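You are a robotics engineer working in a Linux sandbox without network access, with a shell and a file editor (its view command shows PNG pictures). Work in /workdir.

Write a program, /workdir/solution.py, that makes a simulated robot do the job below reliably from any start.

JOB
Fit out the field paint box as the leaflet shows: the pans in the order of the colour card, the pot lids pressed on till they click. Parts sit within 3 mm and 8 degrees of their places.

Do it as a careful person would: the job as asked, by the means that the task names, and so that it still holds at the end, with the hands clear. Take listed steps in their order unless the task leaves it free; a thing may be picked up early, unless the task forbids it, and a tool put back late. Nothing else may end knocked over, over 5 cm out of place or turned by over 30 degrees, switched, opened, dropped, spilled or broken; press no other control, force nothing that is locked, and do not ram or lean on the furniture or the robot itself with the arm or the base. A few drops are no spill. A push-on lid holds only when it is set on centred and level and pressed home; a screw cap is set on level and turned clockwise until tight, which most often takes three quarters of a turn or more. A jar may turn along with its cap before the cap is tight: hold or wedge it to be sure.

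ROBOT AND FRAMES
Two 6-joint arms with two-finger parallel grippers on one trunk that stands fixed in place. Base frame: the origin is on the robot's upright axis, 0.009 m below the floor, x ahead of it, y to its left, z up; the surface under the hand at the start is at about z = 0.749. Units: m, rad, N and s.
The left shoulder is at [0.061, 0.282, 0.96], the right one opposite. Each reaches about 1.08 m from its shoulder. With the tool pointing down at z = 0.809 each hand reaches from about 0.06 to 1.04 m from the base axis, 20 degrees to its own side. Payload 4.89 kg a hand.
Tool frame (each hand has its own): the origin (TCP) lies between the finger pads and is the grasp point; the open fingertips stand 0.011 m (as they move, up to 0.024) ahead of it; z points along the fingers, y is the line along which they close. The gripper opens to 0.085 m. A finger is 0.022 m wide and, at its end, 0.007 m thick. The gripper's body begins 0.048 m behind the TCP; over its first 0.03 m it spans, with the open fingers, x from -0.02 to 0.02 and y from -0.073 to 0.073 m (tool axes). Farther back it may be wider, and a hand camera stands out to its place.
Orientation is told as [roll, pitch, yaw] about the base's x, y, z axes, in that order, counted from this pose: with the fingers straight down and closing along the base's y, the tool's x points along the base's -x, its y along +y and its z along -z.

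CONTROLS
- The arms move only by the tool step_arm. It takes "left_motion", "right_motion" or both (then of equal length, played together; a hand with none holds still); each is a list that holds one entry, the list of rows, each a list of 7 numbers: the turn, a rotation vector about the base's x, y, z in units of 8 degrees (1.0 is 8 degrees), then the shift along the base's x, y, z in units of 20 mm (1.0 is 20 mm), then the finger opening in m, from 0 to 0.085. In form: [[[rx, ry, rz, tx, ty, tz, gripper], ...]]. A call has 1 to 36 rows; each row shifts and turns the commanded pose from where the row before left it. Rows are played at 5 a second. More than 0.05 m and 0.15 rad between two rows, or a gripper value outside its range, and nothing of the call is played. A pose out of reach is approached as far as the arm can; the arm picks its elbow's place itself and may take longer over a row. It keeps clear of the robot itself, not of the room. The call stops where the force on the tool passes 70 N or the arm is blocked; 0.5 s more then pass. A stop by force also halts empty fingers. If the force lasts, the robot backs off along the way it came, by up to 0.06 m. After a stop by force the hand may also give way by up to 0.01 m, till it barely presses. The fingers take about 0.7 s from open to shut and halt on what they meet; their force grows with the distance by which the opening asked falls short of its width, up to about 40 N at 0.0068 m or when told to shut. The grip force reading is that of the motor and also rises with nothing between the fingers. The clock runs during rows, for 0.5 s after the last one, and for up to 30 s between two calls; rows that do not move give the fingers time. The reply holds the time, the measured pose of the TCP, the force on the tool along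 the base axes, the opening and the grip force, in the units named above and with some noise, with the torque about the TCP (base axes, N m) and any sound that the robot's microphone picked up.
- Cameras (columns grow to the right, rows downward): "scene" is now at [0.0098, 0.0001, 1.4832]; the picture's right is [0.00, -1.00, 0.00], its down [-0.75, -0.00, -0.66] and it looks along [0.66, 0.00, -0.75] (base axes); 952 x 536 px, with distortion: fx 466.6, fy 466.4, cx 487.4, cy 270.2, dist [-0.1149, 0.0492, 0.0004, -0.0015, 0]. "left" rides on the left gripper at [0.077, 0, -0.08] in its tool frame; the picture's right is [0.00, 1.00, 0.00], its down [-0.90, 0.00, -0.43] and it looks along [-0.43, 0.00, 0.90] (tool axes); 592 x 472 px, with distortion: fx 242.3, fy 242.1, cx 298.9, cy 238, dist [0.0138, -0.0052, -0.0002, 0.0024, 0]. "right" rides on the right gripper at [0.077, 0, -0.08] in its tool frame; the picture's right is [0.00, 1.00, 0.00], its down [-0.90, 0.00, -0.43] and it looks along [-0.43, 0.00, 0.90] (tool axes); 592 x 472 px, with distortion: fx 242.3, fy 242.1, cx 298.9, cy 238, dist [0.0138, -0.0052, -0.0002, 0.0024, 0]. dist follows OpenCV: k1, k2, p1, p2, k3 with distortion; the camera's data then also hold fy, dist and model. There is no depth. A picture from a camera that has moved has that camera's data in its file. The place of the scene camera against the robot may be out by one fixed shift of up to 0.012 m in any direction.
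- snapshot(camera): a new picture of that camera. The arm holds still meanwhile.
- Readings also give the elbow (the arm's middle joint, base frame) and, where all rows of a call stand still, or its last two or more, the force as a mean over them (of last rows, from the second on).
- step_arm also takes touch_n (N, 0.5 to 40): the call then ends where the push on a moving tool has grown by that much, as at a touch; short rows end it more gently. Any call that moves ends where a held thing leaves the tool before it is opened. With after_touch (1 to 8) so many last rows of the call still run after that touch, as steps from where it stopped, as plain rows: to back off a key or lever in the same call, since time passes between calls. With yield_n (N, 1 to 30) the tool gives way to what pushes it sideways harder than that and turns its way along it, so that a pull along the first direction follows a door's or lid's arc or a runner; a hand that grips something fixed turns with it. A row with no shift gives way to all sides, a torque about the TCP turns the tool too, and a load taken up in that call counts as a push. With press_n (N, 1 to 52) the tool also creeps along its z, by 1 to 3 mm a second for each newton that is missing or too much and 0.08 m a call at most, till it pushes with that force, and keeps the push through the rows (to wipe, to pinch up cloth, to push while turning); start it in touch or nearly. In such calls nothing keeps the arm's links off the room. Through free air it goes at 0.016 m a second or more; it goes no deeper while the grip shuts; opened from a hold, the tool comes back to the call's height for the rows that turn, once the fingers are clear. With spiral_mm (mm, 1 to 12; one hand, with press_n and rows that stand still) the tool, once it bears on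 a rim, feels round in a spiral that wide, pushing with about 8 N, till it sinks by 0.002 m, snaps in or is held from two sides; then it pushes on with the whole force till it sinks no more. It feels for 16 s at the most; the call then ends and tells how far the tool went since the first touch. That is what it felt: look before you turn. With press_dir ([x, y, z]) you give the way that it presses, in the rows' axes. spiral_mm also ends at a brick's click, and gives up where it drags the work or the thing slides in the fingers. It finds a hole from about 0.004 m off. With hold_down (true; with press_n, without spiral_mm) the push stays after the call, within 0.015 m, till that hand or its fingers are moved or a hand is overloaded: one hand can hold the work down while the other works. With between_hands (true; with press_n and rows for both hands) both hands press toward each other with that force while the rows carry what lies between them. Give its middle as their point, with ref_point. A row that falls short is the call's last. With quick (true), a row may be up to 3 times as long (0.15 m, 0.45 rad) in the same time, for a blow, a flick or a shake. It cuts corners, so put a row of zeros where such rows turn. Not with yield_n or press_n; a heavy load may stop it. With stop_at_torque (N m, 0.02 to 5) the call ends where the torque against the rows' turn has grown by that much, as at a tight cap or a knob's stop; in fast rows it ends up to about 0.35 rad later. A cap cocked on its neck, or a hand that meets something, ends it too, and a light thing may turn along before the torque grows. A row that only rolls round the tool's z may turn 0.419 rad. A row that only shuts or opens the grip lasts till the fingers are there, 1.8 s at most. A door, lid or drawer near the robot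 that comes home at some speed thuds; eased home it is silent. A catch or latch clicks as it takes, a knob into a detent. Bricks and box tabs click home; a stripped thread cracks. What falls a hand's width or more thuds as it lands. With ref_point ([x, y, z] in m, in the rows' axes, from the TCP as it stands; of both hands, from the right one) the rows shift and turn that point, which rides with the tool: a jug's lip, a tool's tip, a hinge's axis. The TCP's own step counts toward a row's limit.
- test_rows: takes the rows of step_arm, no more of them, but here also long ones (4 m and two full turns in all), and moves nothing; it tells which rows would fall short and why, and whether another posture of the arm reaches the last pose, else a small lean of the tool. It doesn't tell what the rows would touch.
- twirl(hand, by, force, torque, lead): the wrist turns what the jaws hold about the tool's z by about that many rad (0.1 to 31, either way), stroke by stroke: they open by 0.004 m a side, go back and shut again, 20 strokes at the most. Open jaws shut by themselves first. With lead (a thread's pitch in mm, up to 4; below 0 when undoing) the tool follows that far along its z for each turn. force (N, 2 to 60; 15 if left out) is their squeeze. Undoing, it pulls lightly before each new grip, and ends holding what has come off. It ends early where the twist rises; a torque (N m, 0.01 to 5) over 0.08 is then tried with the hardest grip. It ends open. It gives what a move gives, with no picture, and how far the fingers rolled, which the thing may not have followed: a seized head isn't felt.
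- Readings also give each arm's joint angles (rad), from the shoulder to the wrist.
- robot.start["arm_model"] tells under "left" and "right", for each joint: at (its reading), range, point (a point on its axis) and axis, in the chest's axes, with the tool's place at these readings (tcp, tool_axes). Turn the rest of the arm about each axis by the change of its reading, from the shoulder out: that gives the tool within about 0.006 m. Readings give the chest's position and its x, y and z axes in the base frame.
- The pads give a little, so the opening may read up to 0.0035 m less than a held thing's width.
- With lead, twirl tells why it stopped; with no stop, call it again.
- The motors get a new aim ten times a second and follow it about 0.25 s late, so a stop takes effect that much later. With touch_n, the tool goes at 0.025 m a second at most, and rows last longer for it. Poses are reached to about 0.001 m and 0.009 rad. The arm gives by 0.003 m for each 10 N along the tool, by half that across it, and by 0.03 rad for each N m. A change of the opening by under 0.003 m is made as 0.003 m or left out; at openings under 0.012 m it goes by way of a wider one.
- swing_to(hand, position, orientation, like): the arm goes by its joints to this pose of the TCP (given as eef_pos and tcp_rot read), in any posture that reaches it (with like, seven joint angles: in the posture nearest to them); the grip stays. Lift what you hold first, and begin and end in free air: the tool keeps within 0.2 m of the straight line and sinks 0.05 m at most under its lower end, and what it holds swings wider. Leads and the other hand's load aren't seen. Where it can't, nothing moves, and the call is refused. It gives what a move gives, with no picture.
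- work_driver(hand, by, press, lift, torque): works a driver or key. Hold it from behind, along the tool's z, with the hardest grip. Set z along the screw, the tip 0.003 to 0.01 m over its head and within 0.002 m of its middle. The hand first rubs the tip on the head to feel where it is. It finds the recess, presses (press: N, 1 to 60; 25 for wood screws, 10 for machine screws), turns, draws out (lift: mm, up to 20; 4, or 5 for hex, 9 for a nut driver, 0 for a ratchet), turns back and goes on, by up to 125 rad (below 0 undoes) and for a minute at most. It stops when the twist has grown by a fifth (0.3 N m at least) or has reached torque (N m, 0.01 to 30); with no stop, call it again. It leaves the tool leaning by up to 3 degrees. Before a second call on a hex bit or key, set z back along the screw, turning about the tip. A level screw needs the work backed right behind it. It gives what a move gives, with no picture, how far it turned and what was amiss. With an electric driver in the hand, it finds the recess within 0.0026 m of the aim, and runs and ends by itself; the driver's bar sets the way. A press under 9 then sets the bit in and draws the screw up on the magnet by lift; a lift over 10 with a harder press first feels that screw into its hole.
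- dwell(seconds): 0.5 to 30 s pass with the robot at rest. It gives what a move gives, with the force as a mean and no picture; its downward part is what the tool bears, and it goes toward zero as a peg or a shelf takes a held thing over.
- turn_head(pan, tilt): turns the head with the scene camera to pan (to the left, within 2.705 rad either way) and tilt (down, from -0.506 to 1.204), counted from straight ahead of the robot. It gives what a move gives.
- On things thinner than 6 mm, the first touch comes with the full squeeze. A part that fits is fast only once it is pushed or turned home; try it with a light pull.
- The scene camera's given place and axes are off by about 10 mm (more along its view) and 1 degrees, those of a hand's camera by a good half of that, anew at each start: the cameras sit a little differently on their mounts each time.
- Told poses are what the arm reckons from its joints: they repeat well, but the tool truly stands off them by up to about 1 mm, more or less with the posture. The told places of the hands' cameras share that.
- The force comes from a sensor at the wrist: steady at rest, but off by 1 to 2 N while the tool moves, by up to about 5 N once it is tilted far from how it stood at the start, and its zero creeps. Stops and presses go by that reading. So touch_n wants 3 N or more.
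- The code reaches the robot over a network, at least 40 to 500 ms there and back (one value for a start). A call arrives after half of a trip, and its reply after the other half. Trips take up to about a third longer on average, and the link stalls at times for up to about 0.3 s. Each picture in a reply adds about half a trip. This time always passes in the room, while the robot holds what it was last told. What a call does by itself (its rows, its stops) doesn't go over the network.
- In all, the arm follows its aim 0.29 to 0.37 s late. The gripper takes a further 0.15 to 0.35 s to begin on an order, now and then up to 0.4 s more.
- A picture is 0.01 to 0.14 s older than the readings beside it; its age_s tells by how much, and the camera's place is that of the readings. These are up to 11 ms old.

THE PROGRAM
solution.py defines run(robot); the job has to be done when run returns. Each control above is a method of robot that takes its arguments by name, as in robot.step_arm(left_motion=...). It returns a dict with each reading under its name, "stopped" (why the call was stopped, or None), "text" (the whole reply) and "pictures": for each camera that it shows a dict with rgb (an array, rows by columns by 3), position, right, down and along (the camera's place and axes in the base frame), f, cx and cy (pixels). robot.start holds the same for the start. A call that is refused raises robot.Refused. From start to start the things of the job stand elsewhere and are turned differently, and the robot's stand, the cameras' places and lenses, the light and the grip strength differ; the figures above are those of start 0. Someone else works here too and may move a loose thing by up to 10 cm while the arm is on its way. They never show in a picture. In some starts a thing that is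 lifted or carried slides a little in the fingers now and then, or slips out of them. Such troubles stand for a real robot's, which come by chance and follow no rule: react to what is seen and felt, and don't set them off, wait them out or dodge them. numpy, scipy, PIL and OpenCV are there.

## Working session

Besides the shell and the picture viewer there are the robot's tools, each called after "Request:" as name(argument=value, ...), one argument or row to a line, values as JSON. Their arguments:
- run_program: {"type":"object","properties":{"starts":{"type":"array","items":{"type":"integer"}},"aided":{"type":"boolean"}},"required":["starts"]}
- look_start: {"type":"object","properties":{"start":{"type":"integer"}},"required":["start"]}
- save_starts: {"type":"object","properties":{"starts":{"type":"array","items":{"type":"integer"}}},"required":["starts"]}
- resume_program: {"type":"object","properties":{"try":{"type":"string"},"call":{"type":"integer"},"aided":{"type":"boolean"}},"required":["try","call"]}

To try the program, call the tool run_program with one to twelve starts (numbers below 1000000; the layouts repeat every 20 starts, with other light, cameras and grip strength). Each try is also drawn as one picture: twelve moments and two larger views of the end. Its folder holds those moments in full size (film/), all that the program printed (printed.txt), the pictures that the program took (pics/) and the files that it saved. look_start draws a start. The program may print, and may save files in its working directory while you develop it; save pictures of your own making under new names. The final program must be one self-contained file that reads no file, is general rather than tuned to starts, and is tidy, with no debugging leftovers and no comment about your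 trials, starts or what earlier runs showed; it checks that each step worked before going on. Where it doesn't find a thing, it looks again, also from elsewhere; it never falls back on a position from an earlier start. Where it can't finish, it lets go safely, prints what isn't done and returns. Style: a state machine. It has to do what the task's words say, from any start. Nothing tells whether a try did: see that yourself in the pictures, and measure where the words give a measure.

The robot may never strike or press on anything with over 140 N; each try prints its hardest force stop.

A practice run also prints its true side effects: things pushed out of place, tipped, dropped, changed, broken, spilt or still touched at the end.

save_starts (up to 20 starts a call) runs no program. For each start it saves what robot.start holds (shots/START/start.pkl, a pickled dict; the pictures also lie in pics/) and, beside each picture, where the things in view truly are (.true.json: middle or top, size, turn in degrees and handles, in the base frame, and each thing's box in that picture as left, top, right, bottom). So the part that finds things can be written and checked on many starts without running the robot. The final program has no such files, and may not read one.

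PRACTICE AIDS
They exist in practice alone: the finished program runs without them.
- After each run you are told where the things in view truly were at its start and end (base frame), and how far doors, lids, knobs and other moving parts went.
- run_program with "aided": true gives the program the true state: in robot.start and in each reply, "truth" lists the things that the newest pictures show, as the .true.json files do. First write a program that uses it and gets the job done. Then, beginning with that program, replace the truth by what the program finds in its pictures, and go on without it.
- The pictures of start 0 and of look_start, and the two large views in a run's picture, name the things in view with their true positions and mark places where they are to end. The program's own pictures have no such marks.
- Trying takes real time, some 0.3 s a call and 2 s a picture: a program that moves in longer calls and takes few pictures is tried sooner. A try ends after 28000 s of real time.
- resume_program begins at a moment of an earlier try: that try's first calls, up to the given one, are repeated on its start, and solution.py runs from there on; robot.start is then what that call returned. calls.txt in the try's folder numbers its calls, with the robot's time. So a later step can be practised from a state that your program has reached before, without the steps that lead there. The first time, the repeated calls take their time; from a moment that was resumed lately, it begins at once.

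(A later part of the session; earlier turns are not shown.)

```bash
cd /workdir && cat src/e_room.py src/f_arm.py
```

```text
# ---------------------------------------------------------------- what stands where

@dataclass(eq=False)
class Part:
    kind: Kind
    pose: np.ndarray
    share: float = 1.0                         # of its edges that the pictures bore out
    tints: list = field(default_factory=list)  # its colour in each picture, where white is 1

    @property
    def place(self):
        return self.pose[:3, 3]

    @property
    def body(self):
        return carry(self.pose, self.kind.corners)

    @property
    def block(self):
        return self.pose, self.kind.size / 2

    @property
    def upright(self):
        return self.kind is BRUSH or tilt(self.pose) < 50 * DEG


def gaps(points, blocks):
    """How far each point is from the nearest block (pose, half size); negative inside one."""
    nearest = np.full(points.shape[:-1], np.inf)
    for pose, half in blocks:
        nearest = np.minimum(nearest, (abs((points - pose[:3, 3]) @ pose[:3, :3]) - half).max(-1))
    return nearest


def hides(other, part, eye):
    """Whether the other part stands between the part's upper edges and the eye."""
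    points = carry(part.pose, part.kind.top_edges(part.pose)[:, POINT])
    sights = points + unit(eye - points) * np.arange(3, 70, 3)[:, None, None] * MM
    return gaps(sights, [other.block]).min() < 0


def slab(pose, low, high):
    """The block between two corners, given in mm in the pose's frame."""
    return pose @ shift(*np.add(low, high) / 2 * MM), np.subtract(high, low) / 2 * MM


class Bench:
    """The box on its mat, with the parts around it and in it."""

    def __init__(self, box):
        self.box, self.mat = box, box @ MAT_ON_BOX
        self.loose = []
        self.seated = {}  # seat: the pose of its part in the box's frame

    def fitted(self, seat):
        return Part(seat.kind, self.box @ self.seated[seat])

    def goal(self, seat):
        return (self.fitted(seat.carrier).pose if seat.carrier else self.box) @ seat.offset

    def parts(self, *but):
        return ([part for part in self.loose if part not in but]
                + [self.fitted(seat) for seat in self.seated if seat not in but])

    def missing(self, kind):
        """How many parts of this kind are still to be found."""
        return (sum(seat.kind is kind and seat not in self.seated for seat in SEATS)
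                - sum(part.kind is kind for part in self.loose))

    @property
    def ceiling(self):
        """A height at which a fingertip or a carried part passes over everything."""
        return max([self.mat[2, 3] + POT.size[2]] + [part.body[:, 2].max() for part in self.parts()]) + 12 * MM

    def fixtures(self):
        return [slab(self.mat, *ends) for ends in (TABLE, MAT)] + [slab(self.box, *ends) for ends in BOX_SLABS]

    def heights(self, points):
        """The height of the table, the mat, the box or what is seated in it, under each point."""
        top = np.zeros(len(points))
        for pose, half in self.fixtures() + [self.fitted(seat).block for seat in self.seated]:
            over = inside(carry(inverse(pose), points), (0, 0), half[:2])
            top[over] = np.maximum(top[over], pose[2, 3] + half[2])
        return top

    def tints(self, views, points):
        """The colours at these points, with each view's exposure and cast taken out by way of the mat."""
        bare = carry(self.mat, grid(MAT[0], MAT[1], 15).reshape(-1, 3) * MM)
        bare = bare[gaps(bare, [slab(self.box, *BOX)]) > 15 * MM]
        colours = [(view.colour(points, len(points) / 2), view.colour(bare, 20)) for view in views]
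        return [colour / mat * MAT_TINT for colour, mat in colours if colour is not None and mat is not None]

    def unhidden(self, views, part, *but):
        """The views without what other parts hide of this one."""
        others = self.parts(part, *but)
        return [view.behind([other.body for other in others if hides(other, part, view.eye)]) for view in views]


# ---------------------------------------------------------------- finding the parts

TILE = 30 * MM
SURE = 0.74  # a part is there if the pictures bear out this share of its edges


def best_views(views, place, count=3):
    """The nearest views that show a place and what is just around it."""
    around = place + ring(36, 0) * MM
    showing = [view for view in views if view.shows(view.project(around)).mean() > 0.7]
    return sorted(showing, key=lambda view: np.linalg.norm(view.eye - place))[:count]


def busy(view, place):
    """Whether edges meet near a place, as they do on every part."""
    pixels = view.project(place + grid((-TILE, -TILE), (TILE, TILE), 2 * MM).reshape(-1, 3))
    column, row = pixels[view.shows(pixels)].round().astype(int).T
    counts = (view.nearness[:, row, column] > 50).sum(1)
    return max(np.minimum(counts, np.roll(counts, k)).max() for k in (4, 5, 6)) > 8


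def footings(bench, place, thorough):
    """The heights that a part on this tile may stand on, each with the ways it may lean there."""
    around = grid((-24, -24), (25, 25), 4).reshape(-1, 3) * MM
    heights = bench.heights(place + around)
    levels, counts = np.unique(heights.round(3), return_counts=True)
    yield from ((level, [np.eye(4)]) for level in levels[counts > 20])
    if len(levels) > 1:
        axis = unit(np.cross(heights @ around, Z))
        bearings = np.arange(8) * 45 * DEG if thorough else [0]
        leans = [twist(np.r_[0, 0, 0, carry(turn(z=bearing), axis) * slope * DEG])
                 for bearing in bearings for slope in (18, 35)]
        yield from ((level, leans) for level in levels[:-1 if thorough else 1])


def search_tile(kind, rest, ground, leans, views):
    """The pose that suits the views best for a part at this rest on the tile around ground, with its score."""
    edges = kind.top_edges(rest)
    edges = edges[np.linspace(0, len(edges) - 1, min(len(edges), 50)).astype(int)]
    yaws = np.arange(0, kind.period if rest[2, 2] ** 2 > 0.5 else np.pi, min(10 * DEG, 9 * MM / kind.size.max()))
    poses = np.array([lean @ spun for spun in [turn(z=yaw) @ rest for yaw in yaws] for lean in leans])
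    poses[:, :3, 3] = ground + np.outer([kind.depth(pose) for pose in poses], Z)
    axes = poses[:, :3, :3].transpose(0, 2, 1)
    shifts = grid((-16, -16), (17, 17), 2).reshape(-1, 3) * MM
    scores = np.zeros((len(poses), len(shifts)))
    for view in views:
        rows, columns = view.clear.shape
        pixels, normals, _ = view.trace(edges[:, POINT] @ axes + poses[:, None, :3, 3], edges[:, TANGENT] @ axes)
        layer = (np.arctan2(normals[..., 1], normals[..., 0]) / np.pi * View.DIRECTIONS).round().astype(int)
        index = pixels.round().astype(int) @ [1, columns] + layer % View.DIRECTIONS * rows * columns
        top = ground + kind.size[2] * Z
        slide = (view.project(top + shifts) - view.project(top)).round().astype(int) @ [1, columns]
        near = view.nearness.take(index[..., None] + slide, mode="clip")
        near[~view.shows(pixels)] = 50
        scores += near.sum(1, dtype=np.uint16) / (100 * len(views) * len(edges))
    i, j = np.unravel_index(scores.argmax(), scores.shape)
    return scores[i, j], shift(*shifts[j]) @ poses[i]


def refit(kind, guess, views, rise=3 * MM, lean=8 * DEG, reaches=(4, 4, 2.5, 1.5, 1.5)):
    """The part as the views show it near a guess, whose height and tilt are in doubt by rise and lean."""
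    edges = kind.upper_edges(guess)
    slack = np.sqrt(np.square([[4 * MM, 4 * MM, rise], [lean, lean, 10 * DEG]]) @ np.square(guess[:3, :3]))
    pose = fit(edges, guess, views, slack.ravel(), reaches)
    poses = [fit(edges, pose, [view], (0.7 * MM,) * 3 + (0.2 * DEG,) * 3, (2.5,)) for view in views]
    shares, lengths = np.array([agreement(edges, seen, [view]) for seen, view in zip(poses, views)]).T
    return Part(kind, pose, shares @ lengths / max(lengths.sum(), 1))


def in_fingers(kind, tool, hold, view):
    """A held part as the view shows it. It may have slid or turned between the pads since its pose was hold."""
    edges, view = kind.edges, view.unmasked()
    slack = np.sqrt(np.square([[2 * MM, 0.5 * MM, 1 * MM], [0.5 * DEG, 3 * DEG, DEG]]) @ np.square(hold[:3, :3]))
    best = Part(kind, tool @ hold, 0.0)
    for turned, out, aside in itertools.product((0, -15, 15), (0, 4), (0, -4, 4, -8, 8)):
        guess = frame(turn(y=turned * DEG)[:3, :3] @ hold[:3, :3], hold[:3, 3] + np.array([aside, 0, out]) * MM)
        pose = fit(edges, tool @ guess, [view], slack.ravel(), (5, 4, 2.5, 1.5, 1.5))
        share = agreement(edges, pose, [view])[0]
        if share > best.share + 0.08:
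            best = Part(kind, kind.twin(pose, tool @ hold), share)
        if best.share > 0.8:
            break
    return best


def unlikeness(tints, samples):
    """How far a colour is from a sample, measured by what grain, shadow and sheen can do to it."""
    tint, sample = np.median(tints, axis=0), np.median(samples, axis=0)
    miss, mean = tint - sample, (tint + sample) / 2
    spread = 0.035 ** 2 * np.eye(3) + 0.17 ** 2 * np.outer(mean, mean) + 0.07 ** 2
    return float(np.sqrt(miss @ np.linalg.solve(spread, miss)))


def find_parts(bench, views, places, thorough=False):
    """The parts on the tiles at these places that the bench does not know of yet."""
    views = [view.behind([part.body for part in bench.parts()]) for view in views]
    guesses = []
    for place in places + 10 * MM * Z:
        near = best_views(views, place)
        if near and all(busy(view, place) for view in near[:2]):
            grounds = [(np.r_[place[:2], height], leans) for height, leans in footings(bench, place, thorough)]
            for kind in KINDS:
                found = [search_tile(kind, rest, ground, leans, near) + (kind,)
                         for rest in (kind.rests if thorough or kind is PAN else kind.rests[:1])
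                         for ground, leans in grounds if len(leans) == 1 or kind not in (RAIL, BRUSH)]
                guesses += sorted(found, key=lambda guess: -guess[0])[:6]
    candidates = []
    for score, pose, kind in guesses:
        near = best_views(views, pose[:3, 3], 4)
        doubt = (1 * MM, 2 * DEG) if angle(pose, squared(pose, Z)) < DEG and kind not in (RAIL, BRUSH) else ()
        if score > 0.52 and near and (part := refit(kind, pose, near, *doubt)).share > SURE:
            part.pose = kind.settled(part.pose)
            if part.upright or kind is not PAN:
                part.tints = bench.tints(near, carry(part.pose, kind.skin))
            if kind is PAN or part.tints and unlikeness(part.tints, [kind.tint]) < 4:
                candidates.append(part)
    candidates.sort(key=lambda part: -part.share - 0.1 * (part.kind is RAIL))
    parts = []
    for part in candidates:
        core = carry(part.pose, part.kind.edges[:, POINT] * 0.6)
        blocks = [other.block for other in parts + bench.parts()] + bench.fixtures()
        rests_on_something = gaps(carry(part.pose, part.kind.edges[:, POINT]) - 3 * MM * Z, blocks).min() < 0
        wanted = sum(other.kind is part.kind for other in parts) < bench.missing(part.kind)
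        if wanted and rests_on_something and gaps(core, blocks).min() > 0:
            parts.append(part)
    return parts


# ---------------------------------------------------------------- arms

DOWN = frame(np.diag([-1.0, 1.0, -1.0]))
NARROW = 0.013
WIDE = 0.085


class Setback(Exception):
    """A step did not work out."""


def pointing(yaw, pitch=0.0):
    """The tool pointing down. A positive pitch lifts the camera's side of the hand."""
    return turn(y=pitch, z=yaw) @ DOWN


def fingertip(opening):
    """How far the fingertips stand ahead of the TCP."""
    return float(np.interp(opening, [0, 0.019, 0.030, 0.045, 0.060, 0.085],
                           [0.0242, 0.0242, 0.0237, 0.0221, 0.0194, 0.011]))


def hand_bodies(opening):
    """The hand as blocks of eight corners in the tool frame, the two pads first."""
    tip, gap = fingertip(opening) / MM, opening / 2 / MM

    def wedge(front, back):
        return np.vstack([corners((-x, y0), (x, y1)) @ np.eye(2, 3) + z * Z for x, y0, y1, z in (front, back)])

    finger = [wedge((11, gap, gap + 7, tip), (11, gap, gap + 8, tip - 38)),
              wedge((7, gap + 7, gap + 11, tip - 3), (8, gap + 7, gap + 17, tip - 38)),
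              wedge((13, gap + 3, gap + 19, tip - 38), (20, gap - 2, gap + 31, tip - 54)),
              wedge((20, gap - 2, gap + 31, tip - 54), (20, 5, gap * 0.3 + 61, -62))]
    bodies = [body * [1, side, 1] for body in finger for side in (1, -1)]
    bodies += [wedge((20, -30, 30, -48), (38, -40, 40, -78))]
    return [body * MM for body in bodies]


WRIST_BODIES = [corners(low, high) * MM for low, high in [
    ((65, -15, -110), (100, 15, -73)), ((-65, -20, -135), (38, 20, -80)), ((-45, -45, -300), (45, 45, -110))]]


def forearm_end(tool, side):
    """Where the forearm joins the wrist. It runs on the outer side of the hand."""
    wrist = carry(tool, -0.242 * Z)
    span = wrist[:2] - (0.06, 0.42 * side)
    ahead = spoke(np.arctan2(span[1], span[0]) + side * np.arcsin(min(1, 0.134 / np.linalg.norm(span))))
    left = np.cross(Z, ahead)
    return wrist + 0.1 * unit(np.cross(left, tool[:3, 2])) + 0.127 * side * left


class Link:
    """The line to the robot, with its latest readings."""

    def __init__(self, robot):
        self.robot, self.reading = robot, robot.start

    def call(self, control, **arguments):
        try:
            reply = getattr(self.robot, control)(**arguments)
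        except self.robot.Refused as refusal:
            raise Setback(f"{control} was refused: {refusal}") from refusal
        if "t" in reply:
            self.reading = {**self.reading, **reply}
        return reply

    def picture(self, camera):
        return self.call("snapshot", camera=camera)["pictures"][camera]


class Arm:
    """One arm with its gripper and camera."""

    def __init__(self, link, name):
        self.link, self.name = link, name
        self.side = 1 if name == "left" else -1
        self.aim = self.pose
        self.opening = min(self.width, WIDE)
        self.told_mount = inverse(self.pose) @ View(link.reading["pictures"][name]).told
        self.correction, self.calibrated = np.eye(4), False

    def read(self, what):
        return self.link.reading[f"{self.name}_{what}"]

    @property
    def pose(self):
        return shift(*self.read("eef_pos")) @ turn(*self.read("tcp_rot")) @ DOWN

    @property
    def width(self):
        return self.read("gripper_width")

    def look(self):
        view = View(self.link.picture(self.name), self.correction)
        return view.behind(carry(self.pose, hand_bodies(self.width)), margin=3)

    def viewpoint(self, point, yaw, pitch, range_, off_axis=0.0):
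        """The tool pose from which the point shows at this range, off_axis above the picture's middle."""
        camera = pointing(yaw, pitch) @ self.told_mount @ self.correction @ turn(x=off_axis)
        return shift(*(point - carry(camera, range_ * Z))) @ pointing(yaw, pitch)

    def rows(self, path, pace, spin):
        """Rows along straight lines through the poses. The wrist turns through the front, never the back."""
        rows, last = [], self.aim
        for goal in path:
            start = last
            yaw, swing = heading(start), heading(goal) - heading(start)
            lean = turn(z=-yaw) @ frame(start[:3, :3])
            bend = untwist(inverse(lean) @ turn(z=-heading(goal)) @ frame(goal[:3, :3]))
            count = int(max(distance(start, goal) / pace, (abs(swing) + np.linalg.norm(bend)) / spin)) + 1
            for share in np.arange(1, count + 1) / count:
                pose = turn(z=yaw + share * swing) @ lean @ twist(share * bend)
                pose[:3, 3] = start[:3, 3] + share * (goal[:3, 3] - start[:3, 3])
                rotation = Rotation.from_matrix(pose[:3, :3] @ last[:3, :3].T).as_rotvec()
                rows.append(np.r_[rotation / (8 * DEG), (pose[:3, 3] - last[:3, 3]) / 0.02, self.opening].tolist())
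                last = pose
        return rows

    def still(self, count):
        return [[0.0] * 6 + [self.opening]] * count

    def reaches(self, *path):
        try:
            reply = self.link.call("test_rows", **{f"{self.name}_motion": [self.rows(path, 1.0, 0.8)]})
        except Setback:
            return False
        return "fall short" not in reply["text"]

    def play(self, rows, **options):
        for first in range(0, len(rows), 36):
            reply = self.link.call("step_arm", **{f"{self.name}_motion": [rows[first:first + 36]]}, **options)
            if reply["stopped"]:
                break
        return reply

    def move(self, *path, pace=0.045, touch=None):
        """Goes through the poses. With touch (N) it halts at a contact, and tells whether it did."""
        reply = self.play(self.rows(path, pace, 0.14) + self.still(2), **({"touch_n": touch} if touch else {}))
        if reply["stopped"] or distance(path[-1], self.pose) > 1.5 * MM or angle(path[-1], self.pose) > DEG:
            self.aim = self.pose
        else:
            # The arm settles a little off its aim, and the aim drifts: split the difference.
            self.aim = path[-1] @ twist(untwist(inverse(path[-1]) @ self.pose) / 2)
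        if reply["stopped"] and not touch:
            raise Setback(f"the {self.name} arm {reply['stopped']}")
        return bool(reply["stopped"])

    def grip(self, opening):
        self.opening = float(np.clip(opening, 0, WIDE))
        self.play(self.still(3))

    def press(self, force, rows=10, **options):
        """Pushes along the fingers, and returns what the robot has to tell of it."""
        reply = self.play(self.still(rows), press_n=force, **options)
        self.aim = self.pose
        return reply["text"]
```

```bash
cd /workdir && cat src/g_plan.py src/h_job.py
```

```text
# ---------------------------------------------------------------- choosing a grasp

@dataclass
class Grasp:
    """A way to take a part."""
    tool: np.ndarray  # in the part's frame
    width: float
    opening: float
    cost: float
    square: bool      # whether the part can go into its seat like this


@cache
def hand_points(opening):
    shares = np.einsum("ia,jb,kc->ijkabc", *[np.linspace([1, 0], [0, 1], n) for n in (8, 5, 3)])
    return np.vstack([shares.reshape(-1, 8) @ body for body in hand_bodies(opening) + WRIST_BODIES])


def awkwardness(tool):
    """What speaks against this orientation of the hand; infinite if the camera or the wrist comes too low."""
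    lean = np.arccos(-tool[2, 2].clip(-1, 1))
    if lean > 61 * DEG or tool[2, 0] < np.sin(-37 * DEG) or abs(heading(tool)) > 150 * DEG:
        return np.inf
    return (lean / (40 * DEG)) ** 2 + (heading(tool) / (110 * DEG)) ** 4


def crowding(bench, part, tool, opening):
    """What speaks against the hand standing here; large if it would touch something."""
    points = carry(tool, hand_points(round(opening, 4)))
    others = [other.block for other in bench.parts(part) if distance(other.pose, tool) < 0.2]
    beyond = [slab(bench.mat @ shift(0.205) @ turn(y=22 * DEG), (0, -700, -20), (200, 700, 300)),
              slab(bench.mat, (-500, -900, 0), (500, -640, 500))]
    return sum(max(0.0, wanted - gaps(points, blocks).min() / MM) ** 2 * weight
               for blocks, wanted, weight in ((bench.fixtures(), 1.9, 4), (others, 3, 0.7), (beyond, 10, 0.02)))


def grasps(bench, part):
    """The ways to take a part where it lies, the best first."""
    kind, found = part.kind, []
    for spin, slant in itertools.product(range(0, 360, 15 if kind is LID else 90), range(-180, 180, 5)):
        axes = turn(slant * DEG, 0, spin * DEG) @ pointing(90 * DEG)
        proper = spin % round(kind.period / DEG) == 0
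        width, cost = kind.size[0 if proper else 1], awkwardness(part.pose @ axes)
        if width > WIDE or np.isinf(cost) or slant % 90 not in (0, 20, 35, 45, 55, 70):
            continue
        bite = kind.bite + (2 * MM if slant % 90 else 0)
        top = kind.depth(inverse(axes)) if kind not in (RAIL, BRUSH) else kind.size[2] / 2 + abs(axes[2, 0]) * 11 * MM
        options = []
        for shallower, margin in itertools.product((0, 1.5, 3), (9, 5)):
            tool = axes @ shift(z=bite - shallower * MM - top - fingertip(width))
            opening = width + margin * MM
            extra = 0.25 * shallower ** 2 + 0.15 * (9 - margin) + crowding(bench, part, part.pose @ tool, opening)
            options.append(Grasp(tool, width, opening, cost + extra, proper and slant == 0))
        found.append(min(options, key=lambda grasp: grasp.cost))
    return sorted(found, key=lambda grasp: grasp.cost)


def free_spots(bench, part, side):
    """Bare places on one side of the mat where a hand works at ease, the best first."""
    radius = np.linalg.norm(part.kind.size) / 2
    spots = carry(bench.mat, grid(np.add(MAT[0], radius / MM + 5), np.subtract(MAT[1], radius / MM + 5), 10) * MM)
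    spots = spots.reshape(-1, 3)
    room = gaps(spots, [other.block for other in bench.parts(part)] + [slab(bench.box, *BOX)]) - radius
    cost = np.linalg.norm(spots[:, :2] - (0.58, 0.25 * side), axis=1) + 8 * np.maximum(0, 30 * MM - room)
    chosen = []
    for i in np.argsort(cost):
        if room[i] > 0 and len(chosen) < 3 and all(np.linalg.norm(spots[i] - spot) > 0.06 for spot in chosen):
            chosen.append(spots[i])
    return chosen


def landings(bench, part, grasp, side):
    """Poses in which a part, so held, can be put on the mat, with their costs. Upright is best."""
    found = []
    for spot, rest in itertools.product(free_spots(bench, part, side), part.kind.rests):
        held = rest @ grasp.tool
        for yaw in (90, -90, 45, -45, 0) if abs(held[2, 1]) < 0.1 else ():
            pose = shift(*spot + part.kind.depth(rest) * Z) @ turn(z=yaw * DEG - heading(held)) @ rest
            tool = pose @ grasp.tool
            if np.isfinite(cost := awkwardness(tool)):
                cost += 8 * tilt(rest) / (90 * DEG) + (1 if tilt(rest) > 0 and abs(yaw) < 90 else 0)
                cost += 5 * np.linalg.norm(carry(tool, -0.15 * Z)[:2] - (0.58, 0.2 * side))
                found.append((cost + crowding(bench, part, tool, grasp.width + 6 * MM), pose))
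    return sorted(found, key=lambda landing: landing[0])


def drawn_back(bench, tool):
    """The tool, moved back along the fingers till it passes over everything."""
    lowest = carry(tool, hand_points(NARROW))[:, 2].min()
    return tool @ shift(z=-max(45 * MM, (bench.ceiling - lowest) / -tool[2, 2]))


def raised(bench, tool, points):
    """The tool, raised till these points, which go with it, pass over everything."""
    lowest = min(points[:, 2].min(), carry(tool, hand_points(NARROW))[:, 2].min())
    return shift(z=max(0.0, bench.ceiling - lowest)) @ tool


# ---------------------------------------------------------------- the job

class State(Enum):
    FIND_BOX = auto()
    SURVEY = auto()
    SEARCH = auto()
    CHOOSE = auto()
    PLAN = auto()
    PICK = auto()
    SET_ASIDE = auto()
    INSERT = auto()
    PRESS_LID = auto()
    CHECK = auto()
    RECOVER = auto()
    INSPECT = auto()
    FINISH = auto()
    DONE = auto()


class Job:
    """The state machine. Each state has a method of its name, which returns the next state."""
    TRIES = 8      # at one seat
    SURVEYS = 5    # in all

    def __init__(self, robot):
        self.link = Link(robot)
        self.arms = [Arm(self.link, "left"), Arm(self.link, "right")]
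        self.arm = self.bench = self.seat = self.part = self.grasp = self.landing = None
        self.hold = None      # the pose of the part in the tool's frame, while it is held
        self.lost_at = None
        self.card = [[] for _ in PATCHES]
        self.tries = Counter()
        self.given_up = set()

    def run(self):
        state = State.FIND_BOX
        while state is not State.DONE:
            try:
                state = getattr(self, state.name.lower())()
            except Setback as setback:
                print(f"{state.name}: {setback}")
                self.tries["setback"] += 1
                hopeless = self.bench is None or self.tries["setback"] > 60
                state = State.DONE if state is State.FINISH else State.FINISH if hopeless else State.RECOVER
        undone = [seat.name for seat in SEATS if not self.bench or seat not in self.bench.seated]
        print("Not done: " + ", ".join(undone) if undone else "The paint box is fitted out.")

    # ---- moving about

    def park(self, arm):
        arm.opening = NARROW
        middle = self.bench.box[1, 3] if self.bench else 0.0
        height = self.bench.box[2, 3] + 0.25 if self.bench else arm.pose[2, 3]
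        arm.move(shift(0.5, middle + 0.38 * arm.side, height) @ DOWN)

    def use(self, arm):
        if self.arm not in (None, arm):
            self.park(self.arm)
        self.arm = arm

    def arms_for(self, place):
        """Both arms, the one on the side of this place first."""
        return self.arms if carry(inverse(self.bench.mat), place)[1] > 0 else self.arms[::-1]

    def rise(self):
        tool = self.arm.aim
        load = tool[None, :3, 3] if self.hold is None else carry(tool @ self.hold, self.part.kind.corners)
        self.arm.move(raised(self.bench, tool, load), pace=0.02)

    def look_at(self, place, yaw=0.0, pitch=10 * DEG, range_=0.22):
        """A list of one view of the place, or of none if the hand cannot get there."""
        for more in (0, -10, 15, 30, -25):
            tool = self.arm.viewpoint(place, heading(self.bench.mat) + yaw, pitch + more * DEG, range_, 12 * DEG)
            if crowding(self.bench, None, tool, NARROW) < 2 and self.arm.reaches(tool):
                self.arm.opening = NARROW
                self.arm.move(tool)
                return [self.arm.look()]
        return []

    # ---- seeing

    def find_box(self):
        for arm in self.arms:
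            self.park(arm)
        pan, tilt_ = self.link.reading["head pan, tilt"]
        for left, down in ((0, 0), (0, 0.2), (0.35, 0), (-0.35, 0), (0, -0.25)):
            if left or down:
                self.link.call("turn_head", pan=pan + left, tilt=tilt_ + down)
            box = spot_box(View(self.link.picture("scene")), shift(0.55, 0, 0.755), 0.3, [0],
                           np.arange(-30, 31, 2) * DEG)
            if box is not None:
                self.bench = Bench(squared(box, Z))
                return State.SURVEY
        raise Setback("the box is not to be seen")

    def calibration_views(self):
        """Looks at the box from several sides, to learn how this hand's camera sits."""
        bench, views, boxes = self.bench, [], []
        for yaw, pitch, range_, x in ((0, 0, 0.27, 70), (50, -12, 0.18, 100), (90, 20, 0.19, 70),
                                      (-90, 20, 0.19, 70), (-50, -12, 0.18, 100)):
            for view in self.look_at(carry(bench.box, x * MM * X), yaw * DEG, pitch * DEG, range_):
                heights = np.arange(-1, 2) * 0.005 if views else np.arange(-4, 5) * 0.01
                box = spot_box(view, bench.box, 0.03 if views else 0.12, heights, np.arange(-4, 5, 2) * DEG)
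                if box is not None:
                    bench.box = bench.box if views else squared(box, Z)
                    views.append(view)
                    boxes.append(box)
        if len(views) < 3:
            raise Setback(f"the {self.arm.name} hand's camera does not see the box")
        self.arm.correction, bench.box, _ = calibrate(views, boxes)
        bench.mat = bench.box @ MAT_ON_BOX
        return views

    def recalibrate(self, views):
        bench = self.bench
        boxes = [fit(BOX_EDGES, bench.box, [view], (2 * MM,) * 3 + (0.3 * DEG,) * 3) for view in views]
        good = [(view, box) for view, box in zip(views, boxes) if agreement(BOX_EDGES, box, [view])[0] > 0.6]
        self.arm.correction, bench.box, miss = calibrate(*zip(*good))
        note("calibrated", miss, bench.box[:3, 3] * 1000, heading(bench.box) / DEG)
        bench.mat = bench.box @ MAT_ON_BOX
        for view in views:
            view.pose = view.told @ self.arm.correction
        for tints, patch in zip(self.card, PATCHES):
            tints += bench.tints(views, carry(bench.box, (patch + ring(16, 0)) * MM))
        self.arm.calibrated = True

    def take_stock(self, views, places, thorough):
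        """Forgets the loose parts that are no longer where they were, and finds those that are missing."""
        bench = self.bench
        for part in list(bench.loose):
            near = best_views(bench.unhidden(views, part), part.place)
            if len(near) > 1 and refit(part.kind, part.pose, near, 1 * MM, 2 * DEG).share < SURE - 0.1:
                bench.loose.remove(part)
        found = find_parts(bench, views, places, thorough)
        bench.loose += found
        for part in found: note("found", part.kind.name, part.share, carry(inverse(bench.box), part.place) * 1000, tilt(part.pose) / DEG)

    def survey(self):
        """Each hand looks over its half of the table; from other sides each time, and then into the box too."""
        bench, round_ = self.bench, self.tries["survey"]
        self.tries["survey"] += 1
        for arm in self.arms:
            self.use(arm)
            views = [] if arm.calibrated else self.calibration_views()
            columns = (40, 190, 340, 490) if round_ else (170, 365)
            for i, y in enumerate(columns):
                for x in (-170, -30, 110)[::-1 if i % 2 else 1]:
                    views += self.look_at(carry(bench.mat, np.array([x, y * arm.side, 0]) * MM),
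                                          (0, 35, -35, 70, -70)[round_ % 5] * DEG)
            if not arm.calibrated:
                self.recalibrate(views)
            tiles = grid((-0.245, -0.015), (0.26, 0.56) if round_ else (0.2, 0.47), TILE).reshape(-1, 3)
            places = carry(bench.mat, tiles * [1, arm.side, 1])
            outside = gaps(places + 5 * MM * Z, [slab(bench.box, *BOX)]) > 0
            self.take_stock(views, places if round_ else places[outside], thorough=round_ > 1)
        return State.CHOOSE

    def search(self):
        """Looks around the place where a part was lost."""
        self.use(self.arms_for(self.lost_at)[0])
        middle = np.r_[self.lost_at[:2], self.bench.mat[2, 3]]
        views = [view for x, y, yaw in ((-1, -1, 25), (1, -1, 25), (1, 1, -25), (-1, 1, -25))
                 for view in self.look_at(middle + np.array([x, y, 0]) * 45 * MM, yaw * DEG)]
        tiles = grid((-0.15, -0.15), (0.151, 0.151), TILE).reshape(-1, 3)
        for radius, thorough in ((0.14, False), (0.07, True)):
            if any(map(self.bench.missing, KINDS)):
                self.take_stock(views, middle + tiles[np.linalg.norm(tiles, axis=1) < radius], thorough)
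        return State.CHOOSE

    def find_paint(self, pan):
        """Settles which way a pan on its side faces, by a look at each of the two faces in question."""
        self.use(self.arms_for(pan.place)[0])
        other_way = pan.pose @ (turn(y=np.pi) if abs(pan.pose[2, 1]) > 0.7 else turn(x=np.pi))
        views = [view for sign in (1, -1) for view in self.look_at(pan.place + sign * 0.08 * pan.pose[:3, 2], range_=0.17)]
        views = self.bench.unhidden(views, pan)
        if views:
            poses = [PAN.settled(refit(PAN, pose, views, 1 * MM, 4 * DEG).pose) for pose in (pan.pose, other_way)]
            paint = PAN.edges[PAN.edges[:, CONTRAST] > 0]
            note("paint", [agreement(paint, pose, views) for pose in poses], [tilt(pose) / DEG for pose in poses])
            pan.pose = max(poses, key=lambda pose: np.prod(np.subtract(agreement(paint, pose, views), (0.5, 0))))

    # ---- deciding

    def pan_for(self, seat):
        """The loose pan of this seat's colour, once all of them are matched to the card's open patches."""
        pans = [part for part in self.bench.loose if part.kind is PAN and part.tints]
        seats = [other for other in PANS if other not in self.bench.seated]
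        costs = [[unlikeness(pan.tints, self.card[other.patch]) ** 2 for pan in pans] for other in seats]
        return {seats[i]: pans[j] for i, j in zip(*linear_sum_assignment(costs))}.get(seat)

    def choose(self):
        bench = self.bench
        self.seat = seat = next((seat for seat in SEATS if seat not in bench.seated and seat not in self.given_up
                                 and (seat.carrier is None or seat.carrier in bench.seated)), None)
        if seat is None:
            return State.INSPECT
        if bench.missing(seat.kind) and self.tries["survey"] < self.SURVEYS:
            return State.SURVEY
        parts = [part for part in bench.loose if part.kind is seat.kind]
        tipped = [part for part in parts if not part.upright and self.tries["righting"] < 12]
        if tipped:
            self.part, counted = tipped[0], "righting"
        elif seat.kind is PAN:
            self.part, counted = self.pan_for(seat), seat
        else:
            self.part, counted = min(parts, key=lambda part: distance(part.pose, bench.goal(seat)), default=None), seat
        self.tries[counted] += 1
        if self.part is None or self.tries[seat] > self.TRIES:
            self.given_up.add(seat)
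            return State.CHOOSE
        return State.PLAN

    def plan(self):
        """Picks the hand and the grasp. A part that cannot go straight to its seat goes by way of the mat."""
        bench, part = self.bench, self.part
        if part.kind is PAN and abs(part.pose[2, 2]) < 0.5:
            self.find_paint(part)
        options = []
        for grasp, (rank, arm) in itertools.product(grasps(bench, part)[:24], enumerate(self.arms_for(part.place))):
            cost = grasp.cost + rank * (1 + 30 * abs(carry(inverse(bench.mat), part.place)[1]))
            if grasp.square:
                options.append((cost, arm, grasp, None))
            options += [(cost + 4 + more, arm, grasp, pose) for more, pose in landings(bench, part, grasp, arm.side)[:6]]
        out_of_reach = set()
        for cost, arm, grasp, landing in sorted(options, key=lambda option: option[0]):
            if (arm, id(grasp)) in out_of_reach or cost > 60:
                continue
            self.use(arm)
            tool = part.pose @ grasp.tool
            path = [drawn_back(bench, tool), tool]
            if not arm.reaches(*path):
                out_of_reach.add((arm, id(grasp)))
            elif landing is None or arm.reaches(*path, shift(z=0.05) @ landing @ grasp.tool, landing @ grasp.tool):
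                self.grasp, self.landing = grasp, landing
                note("plan", self.seat.name, arm.name, cost, "yaw", heading(tool) / DEG, "lean", 180 - tilt(tool) / DEG, "aside" if landing is not None else "", len(out_of_reach))
                return State.PICK
        raise Setback(f"no hand can take the {part.kind.name}")

    # ---- handling

    def pick(self):
        bench, arm, part, grasp = self.bench, self.arm, self.part, self.grasp
        arm.opening = grasp.opening
        arm.move(drawn_back(bench, part.pose @ grasp.tool))
        views = bench.unhidden([arm.look()], part)
        seen = refit(part.kind, part.pose, views, 0.3 * MM, 0.5 * DEG)
        note("pre", seen.share, (seen.place - part.place) * 1000, angle(seen.pose, part.pose) / DEG)
        if seen.share < 0.6 or distance(seen.pose, part.pose) > 5 * MM:
            raise Setback(f"the {part.kind.name} is not where it was")
        part.pose = part.kind.twin(part.kind.settled(seen.pose), part.pose)
        if part.kind is PAN and self.landing is None:
            part.tints += bench.tints(views, carry(part.pose, PAN.skin))
            if self.pan_for(self.seat) is not part:
                return State.CHOOSE
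        tool = part.pose @ grasp.tool
        if arm.move(tool @ shift(z=-25 * MM), tool, pace=5 * MM, touch=6):
            note("touched", distance(arm.pose, tool) * 1000)
            if distance(arm.pose, tool) > 2.5 * MM:
                raise Setback(f"the fingers met something on their way to the {part.kind.name}")
            arm.move(arm.pose @ shift(z=-1.5 * MM))
        arm.grip(grasp.width - 4 * MM)
        note("gripped", (arm.width - grasp.width) * 1000, arm.read("gripper_force"), arm.read("contact_force"), (arm.pose - tool)[:3, 3] * 1000)
        self.hold = inverse(arm.pose) @ part.pose
        self.hold[1, 3] = 0.0
        self.confirm_hold()
        self.rise()
        return State.INSERT if self.landing is None else State.SET_ASIDE

    def confirm_hold(self):
        if not -3.3 * MM < self.arm.width - self.grasp.width < 3 * MM:
            raise Setback(f"the fingers do not hold the {self.part.kind.name}")

    def bring_over(self, pose):
        """Carries the part to above a pose, and sees how it now sits in the fingers. Returns that view."""
        arm, part = self.arm, self.part
        arm.move(raised(self.bench, pose @ inverse(self.hold), carry(pose, part.kind.corners)))
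        self.confirm_hold()
        view = arm.look()
        seen = in_fingers(part.kind, arm.pose, self.hold, view)
        note("in hand", seen.share, untwist(inverse(arm.pose) @ seen.pose @ inverse(frame(self.hold[:3, :3]))) * np.repeat([1000, 1 / DEG], 3) - np.r_[self.hold[:3, 3] * 1000, 0, 0, 0])
        if seen.share > 0.55:
            self.hold = inverse(arm.pose) @ seen.pose
        part.pose = arm.pose @ self.hold
        return view

    def lower(self, pose, beyond):
        """Lowers the part to the pose and on by beyond, till it bears. Returns how far above the pose it is."""
        tool = pose @ inverse(self.hold)
        if not self.arm.move(shift(z=20 * MM) @ tool, shift(z=8 * MM) @ tool, pace=5 * MM, touch=6):
            self.arm.move(shift(z=-beyond) @ tool, pace=1 * MM, touch=5)
        self.part.pose = self.arm.pose @ self.hold
        note("lowered", (self.part.pose - pose)[:3, 3] * 1000, self.arm.read("contact_force"), self.link.reading["stopped"])
        return self.part.place[2] - pose[2, 3]

    def let_go(self):
        self.arm.grip(self.grasp.width + 4 * MM)
        self.hold = None

    def set_aside(self):
        bench, arm, part = self.bench, self.arm, self.part
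        self.bring_over(self.landing)
        self.lower(self.landing, 5 * MM)
        self.let_go()
        arm.move(drawn_back(bench, arm.aim), pace=0.02)
        views = self.look_at(self.landing[:3, 3], 30 * DEG, range_=0.18) + self.look_at(self.landing[:3, 3] + 0.05 * Y)
        views = bench.unhidden(views, part)
        seen = refit(part.kind, self.landing, views, 1 * MM, 2 * DEG)
        note("aside", seen.share, (seen.place - self.landing[:3, 3]) * 1000)
        if seen.share < SURE:
            raise Setback(f"the {part.kind.name} did not stay as it was put down")
        part.pose = part.kind.settled(seen.pose)
        if part.upright:
            part.tints += bench.tints(views, carry(part.pose, part.kind.skin))
        return State.CHOOSE

    def sight_seat(self, view):
        """The pose of the seat as this view shows it."""
        bench, seat = self.bench, self.seat
        view = view.behind([self.part.body]) if self.hold is not None else view
        if seat.carrier:
            carrier = bench.fitted(seat.carrier)
            seen = refit(carrier.kind, carrier.pose, bench.unhidden([view], carrier, seat.carrier), 0.3 * MM, 0.1 * DEG,
                         (3, 2.5, 1.5, 1.5))
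            base, share = seen.pose, seen.share
        else:
            views = [view.behind([part.body for part in bench.parts()])]
            base = fit(BOX_EDGES, bench.box, views, (MM, MM, 0.3 * MM, 0.05 * DEG, 0.05 * DEG, 0.3 * DEG))
            share = agreement(BOX_EDGES, base, views)[0]
        goal = squared(base @ seat.offset, Z)
        note("seat", share, (goal - bench.goal(seat))[:3, 3] * 1000, (heading(goal) - heading(bench.goal(seat))) / DEG)
        if share < 0.5:
            raise Setback(f"the place of the {seat.name} is not where it was")
        return goal

    def insert(self):
        bench, arm, seat, kind = self.bench, self.arm, self.seat, self.part.kind
        for yaw in (90, -90):
            self.hold = kind.twin(self.hold, inverse(pointing(yaw * DEG)))
            tool = bench.goal(seat) @ inverse(self.hold)
            if arm.reaches(shift(z=0.04) @ tool, tool):
                break
        for _ in range(3):
            goal = self.sight_seat(self.bring_over(bench.goal(seat)))
            leeway = (5 if kind is LID else 1.5) * MM
            if leeway < self.lower(goal, 3 * MM) < 6 * MM:
                note("nudge", arm.press(10, rows=6, yield_n=2)[:0], (arm.pose @ self.hold - goal)[:3, 3] * 1000, arm.read("contact_force"))
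            if (arm.pose @ self.hold - goal)[2, 3] < leeway:
                self.let_go()
                return State.PRESS_LID if kind is LID else State.CHECK
            self.rise()
        raise Setback(f"the {seat.name} does not go in")

    def press_lid(self):
        arm = self.arm
        top = self.part.place + LID.size[2] / 2 * Z
        tool = shift(*top + fingertip(NARROW) * Z) @ pointing(heading(arm.pose))
        arm.move(shift(z=6 * MM) @ tool, pace=0.01)
        arm.grip(NARROW)
        arm.move(shift(z=-4 * MM) @ tool, pace=1.5 * MM, touch=4)
        note("lid touch", (arm.pose - tool)[:3, 3] * 1000, arm.read("contact_force"))
        for force in (20, 35, 52):
            text = arm.press(force)
            note("press", force, (arm.pose - tool)[:3, 3] * 1000, text)
            if "click" in text:
                return State.CHECK
        raise Setback("the lid did not click")

    def check(self):
        bench, seat, part = self.bench, self.seat, self.part
        self.arm.move(drawn_back(bench, self.arm.aim), pace=0.02)
        view = self.arm.look()
        goal = self.sight_seat(view)
        part.pose = goal
        seen = refit(part.kind, goal, bench.unhidden([view], part, seat.carrier), 1 * MM, 3 * DEG)
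        pose = part.kind.twin(seen.pose, goal)
        note("check", seen.share, untwist(inverse(goal) @ pose) * np.repeat([1000, 1 / DEG], 3))
        if seen.share < 0.55 or distance(pose, goal) > 2.5 * MM or angle(pose, goal) > 6 * DEG:
            raise Setback(f"the {seat.name} does not sit right")
        bench.loose.remove(part)
        slip = inverse(goal) @ pose
        bench.seated[seat] = inverse(bench.box) @ bench.goal(seat) @ shift(*slip[:2, 3]) @ turn(z=heading(slip))
        return State.CHOOSE

    def recover(self):
        """Puts down what is held, gets clear, and looks for the part anew."""
        arm, part = self.arm, self.part
        if self.hold is not None:
            self.lost_at = (arm.pose @ self.hold)[:3, 3]
            self.let_go()
        elif part is not None:
            self.lost_at = part.place
        self.rise()
        if part not in self.bench.loose:
            return State.CHOOSE
        self.bench.loose.remove(part)
        return State.SEARCH

    def inspect(self):
        for yaw in (0, 40, -40):
            self.look_at(self.bench.box[:3, 3], yaw * DEG, range_=0.2)
        return State.FINISH

    def finish(self):
        for arm in self.arms:
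            self.park(arm)
        return State.DONE


def run(robot):
    Job(robot).run()
```

```bash
cd /workdir && cat dev/log.py dev/off.py dev/sub.py dev/v.py; ls runs
```

```text
import pickle as _pickle, time as _time
_N=[0]; _nf=[]
def _fmt(a):
    if isinstance(a,(np.ndarray,list,tuple)): return '['+' '.join(_fmt(b) for b in a)+']'
    return f'{a:.2f}' if isinstance(a,(float,np.floating)) else str(a)
def note(*a):
    if not _nf: _nf.append(open('notes.txt','w'))
    _nf[0].write(f'{_N[0]} '+' '.join(map(_fmt,a))+'\n'); _nf[0].flush()
_print=print
def print(*a): note('##',*a); _print(*a)
class _Log:
    def __init__(self, robot):
        self._r=robot; self.Refused=robot.Refused; self.start=robot.start
        self._f=open('log.pkl','wb'); self._put('start',{},robot.start)
    def _put(self,name,kw,rep):
        if isinstance(rep,dict) and rep.get('pictures'):
            rep=dict(rep,pictures={c:dict(p,rgb=None) for c,p in rep['pictures'].items()})
        _pickle.dump((name,kw,rep),self._f); self._f.flush()
    def __getattr__(self,name):
        def call(**kw):
            _N[0]+=1
            if _N[0]>_MAXCALLS: raise _Stop()
            try: rep=getattr(self._r,name)(**kw)
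            except self.Refused as e:
                self._put(name,kw,str(e)); raise
            if name=='snapshot' and _J: _dump(_J[0])
            self._put(name,kw,rep); return rep
        return call
_J=[]; _ji=Job.__init__; _sf=[]
def _init(self,robot): _ji(self,robot); _J.append(self)
Job.__init__=_init
def _dump(j):
    import sys
    if not _sf: _sf.append(open('states.pkl','wb'))
    f=sys._getframe(); st=[]
    while f: st.append(f.f_code.co_name); f=f.f_back
    b=j.bench
    if b is None: return
    _pickle.dump(dict(n=_N[0],stack=st[4:9],corr={a.name:a.correction for a in j.arms},box=b.box,mat=b.mat,loose=[(p.kind.name,p.pose,p.share,p.tints) for p in b.loose],
        seated={s.name:p for s,p in b.seated.items()},seat=j.seat and j.seat.name,part=b.loose.index(j.part) if j.part in b.loose else None,hold=j.hold,landing=j.landing,card=j.card),_sf[0]); _sf[0].flush()
class _Stop(BaseException): pass
_run=run
def run(robot):
    t=_time.time(); c=_time.process_time()
    try: _run(_Log(robot))
    except _Stop: print('cut')
    print('real',round(_time.time()-t),'cpu',round(_time.process_time()-c))
"""offline helpers"""
import sys,glob,pickle,os,json,time
SRC=sorted(glob.glob('/workdir/src/[a-z]_*.py'))
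for f in SRC: exec(compile(open(f).read(),f,'exec'))
np.set_printoptions(suppress=True,linewidth=170,precision=2)
def readlog(run):
    out=[]
    with open(f'/workdir/runs/{run}/log.pkl','rb') as f:
        while True:
            try: out.append(pickle.load(f))
            except EOFError: return out
def snaps(run):
    """[(call number, camera, picture, reading)]"""
    out=[];rd=None
    files=sorted((p for p in glob.glob(f'/workdir/runs/{run}/pics/*.png') if not os.path.basename(p).startswith('000_')),key=lambda p:int(os.path.basename(p).split('_')[0]))
    k=0
    for n,(name,kw,rep) in enumerate(readlog(run)):
        if isinstance(rep,dict) and 't' in rep: rd={**(rd or {}),**rep}
        if name=='snapshot':
            c=kw['camera']; p=dict(rep['pictures'][c]); assert c in files[k]
            p['file']=files[k]; k+=1; out.append((n,c,p,rd))
    return out
def mkview(s,corr=np.eye(4)):
    n,c,p,rd=s
    v=View(dict(p,rgb=cv2.imread(p['file'])[...,::-1]),corr); v.cam=c
    if c!='scene':
        v.tool=shift(*rd[c+'_eef_pos'])@turn(*rd[c+'_tcp_rot'])@DOWN
        v=v.behind(carry(v.tool,hand_bodies(rd[c+'_gripper_width'])),3)
    return v
def survey(run):
    S=snaps(run); out={}
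    out['scene']=mkview(S[0])
    for h in ('left','right'):
        corr,box=pickle.load(open(f'/workdir/runs/{run}/{h}.pkl','rb'))
        out[h]=box,[mkview(s,corr) for s in S if s[1]==h]
    return out
def truth(n):
    T={}
    for f in sorted(glob.glob(f'/workdir/shots/{n%20}/pics/000_*.true.json')):
        for t in json.load(open(f))['things']: T[(t['name'],tuple(t['centre']))]=t
    return list(T.values())
def save(im,name='a'):
    cv2.imwrite(f'/workdir/tmp/{name}.png',np.clip(im,0,255).astype(np.uint8)[...,::-1] if im.ndim==3 else np.clip(im,0,255).astype(np.uint8))
def tile(ims,cols):
    ims=list(ims)+[np.zeros_like(ims[0])]*(-len(ims)%cols)
    return np.vstack([np.hstack(ims[i:i+cols]) for i in range(0,len(ims),cols)])
note=print
def states(run):
    out={}
    with open(f'/workdir/runs/{run}/states.pkl','rb') as f:
        while True:
            try: s=pickle.load(f); out[s['n']]=s
            except EOFError: break
    for s in snaps(run):
        if s[0] in out: out[s[0]]['snap']=s
    return out
def revive(s):
    from types import SimpleNamespace
    K={k.name:k for k in KINDS}; SE={x.name:x for x in SEATS}
    B=Bench(s['box']); B.mat=s['mat']; B.loose=[Part(K[k],p,sh,t) for k,p,sh,t in s['loose']]; B.seated={SE[k]:p for k,p in s['seated'].items()}
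    v=mkview(s['snap'],s['corr'].get(s['snap'][1],np.eye(4)))
    return SimpleNamespace(bench=B,view=v,seat=SE.get(s['seat']),part=None if s['part'] is None else B.loose[s['part']],hold=s['hold'],landing=s['landing'],card=s['card'])
def overlay(v,edges,pose,w=45,k=4,text=''):
    u=v.project(pose[:3,3]).round()
    im=cv2.resize(cv2.getRectSubPix(((v.rgb/255)**.75*255).astype(np.uint8),(2*w+1,2*w+1),tuple(u)),None,fx=k,fy=k,interpolation=cv2.INTER_CUBIC)
    m=match(edges,pose,v,1.5)
    for p,d in zip(m.pixels,m.distinct*np.clip(1.8-abs(m.offsets),0,1)): cv2.circle(im,tuple(((p-u+w+.5)*k).astype(int).tolist()),2,(255-255*d,255*d,0),-1)
    im=np.ascontiguousarray(cv2.resize(im,(364,364),interpolation=cv2.INTER_AREA)[::-1,::-1]); cv2.putText(im,text,(3,15),0,.5,(255,255,0),1)
    return im
def sub(p,*pairs):
    p='/workdir/src/'+p; s=open(p).read()
    for a,b in pairs:
        assert s.count(a)==1,(p,a,s.count(a)); s=s.replace(a,b)
    open(p,'w').write(s)
"""v.py run call call ... : show the snapshots taken at (or just before) these calls; z = zoom on fingers"""
from off import *
run=sys.argv[1]; S=snaps(run); ims=[]; zoom='z' in sys.argv
for a in sys.argv[2:]:
    if a=='z': continue
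    s=[s for s in S if s[0]<=int(a)][-1]; im=cv2.imread(s[2]['file'])[::-1,::-1,::-1]
    if zoom: im=cv2.resize(im[110:268,195:393],(592,472),interpolation=cv2.INTER_CUBIC)
    im=cv2.resize(np.ascontiguousarray(im),(592,472)); cv2.putText(im,f'{s[0]} {s[1]}',(5,20),0,.7,(255,255,0),2); ims.append(im)
save(tile(ims,min(3,len(ims))))
002_start1
003_start0
004_start0
005_start0
006_start0
007_start1
008_start0
009_start11
009_start12
009_start13
009_start17
009_start18
009_start19
009_start3
009_start4
009_start5
009_start7
009_start8
009_start9
010_start19
010_start7
011_start8
012_start11
012_start2
012_start8
```

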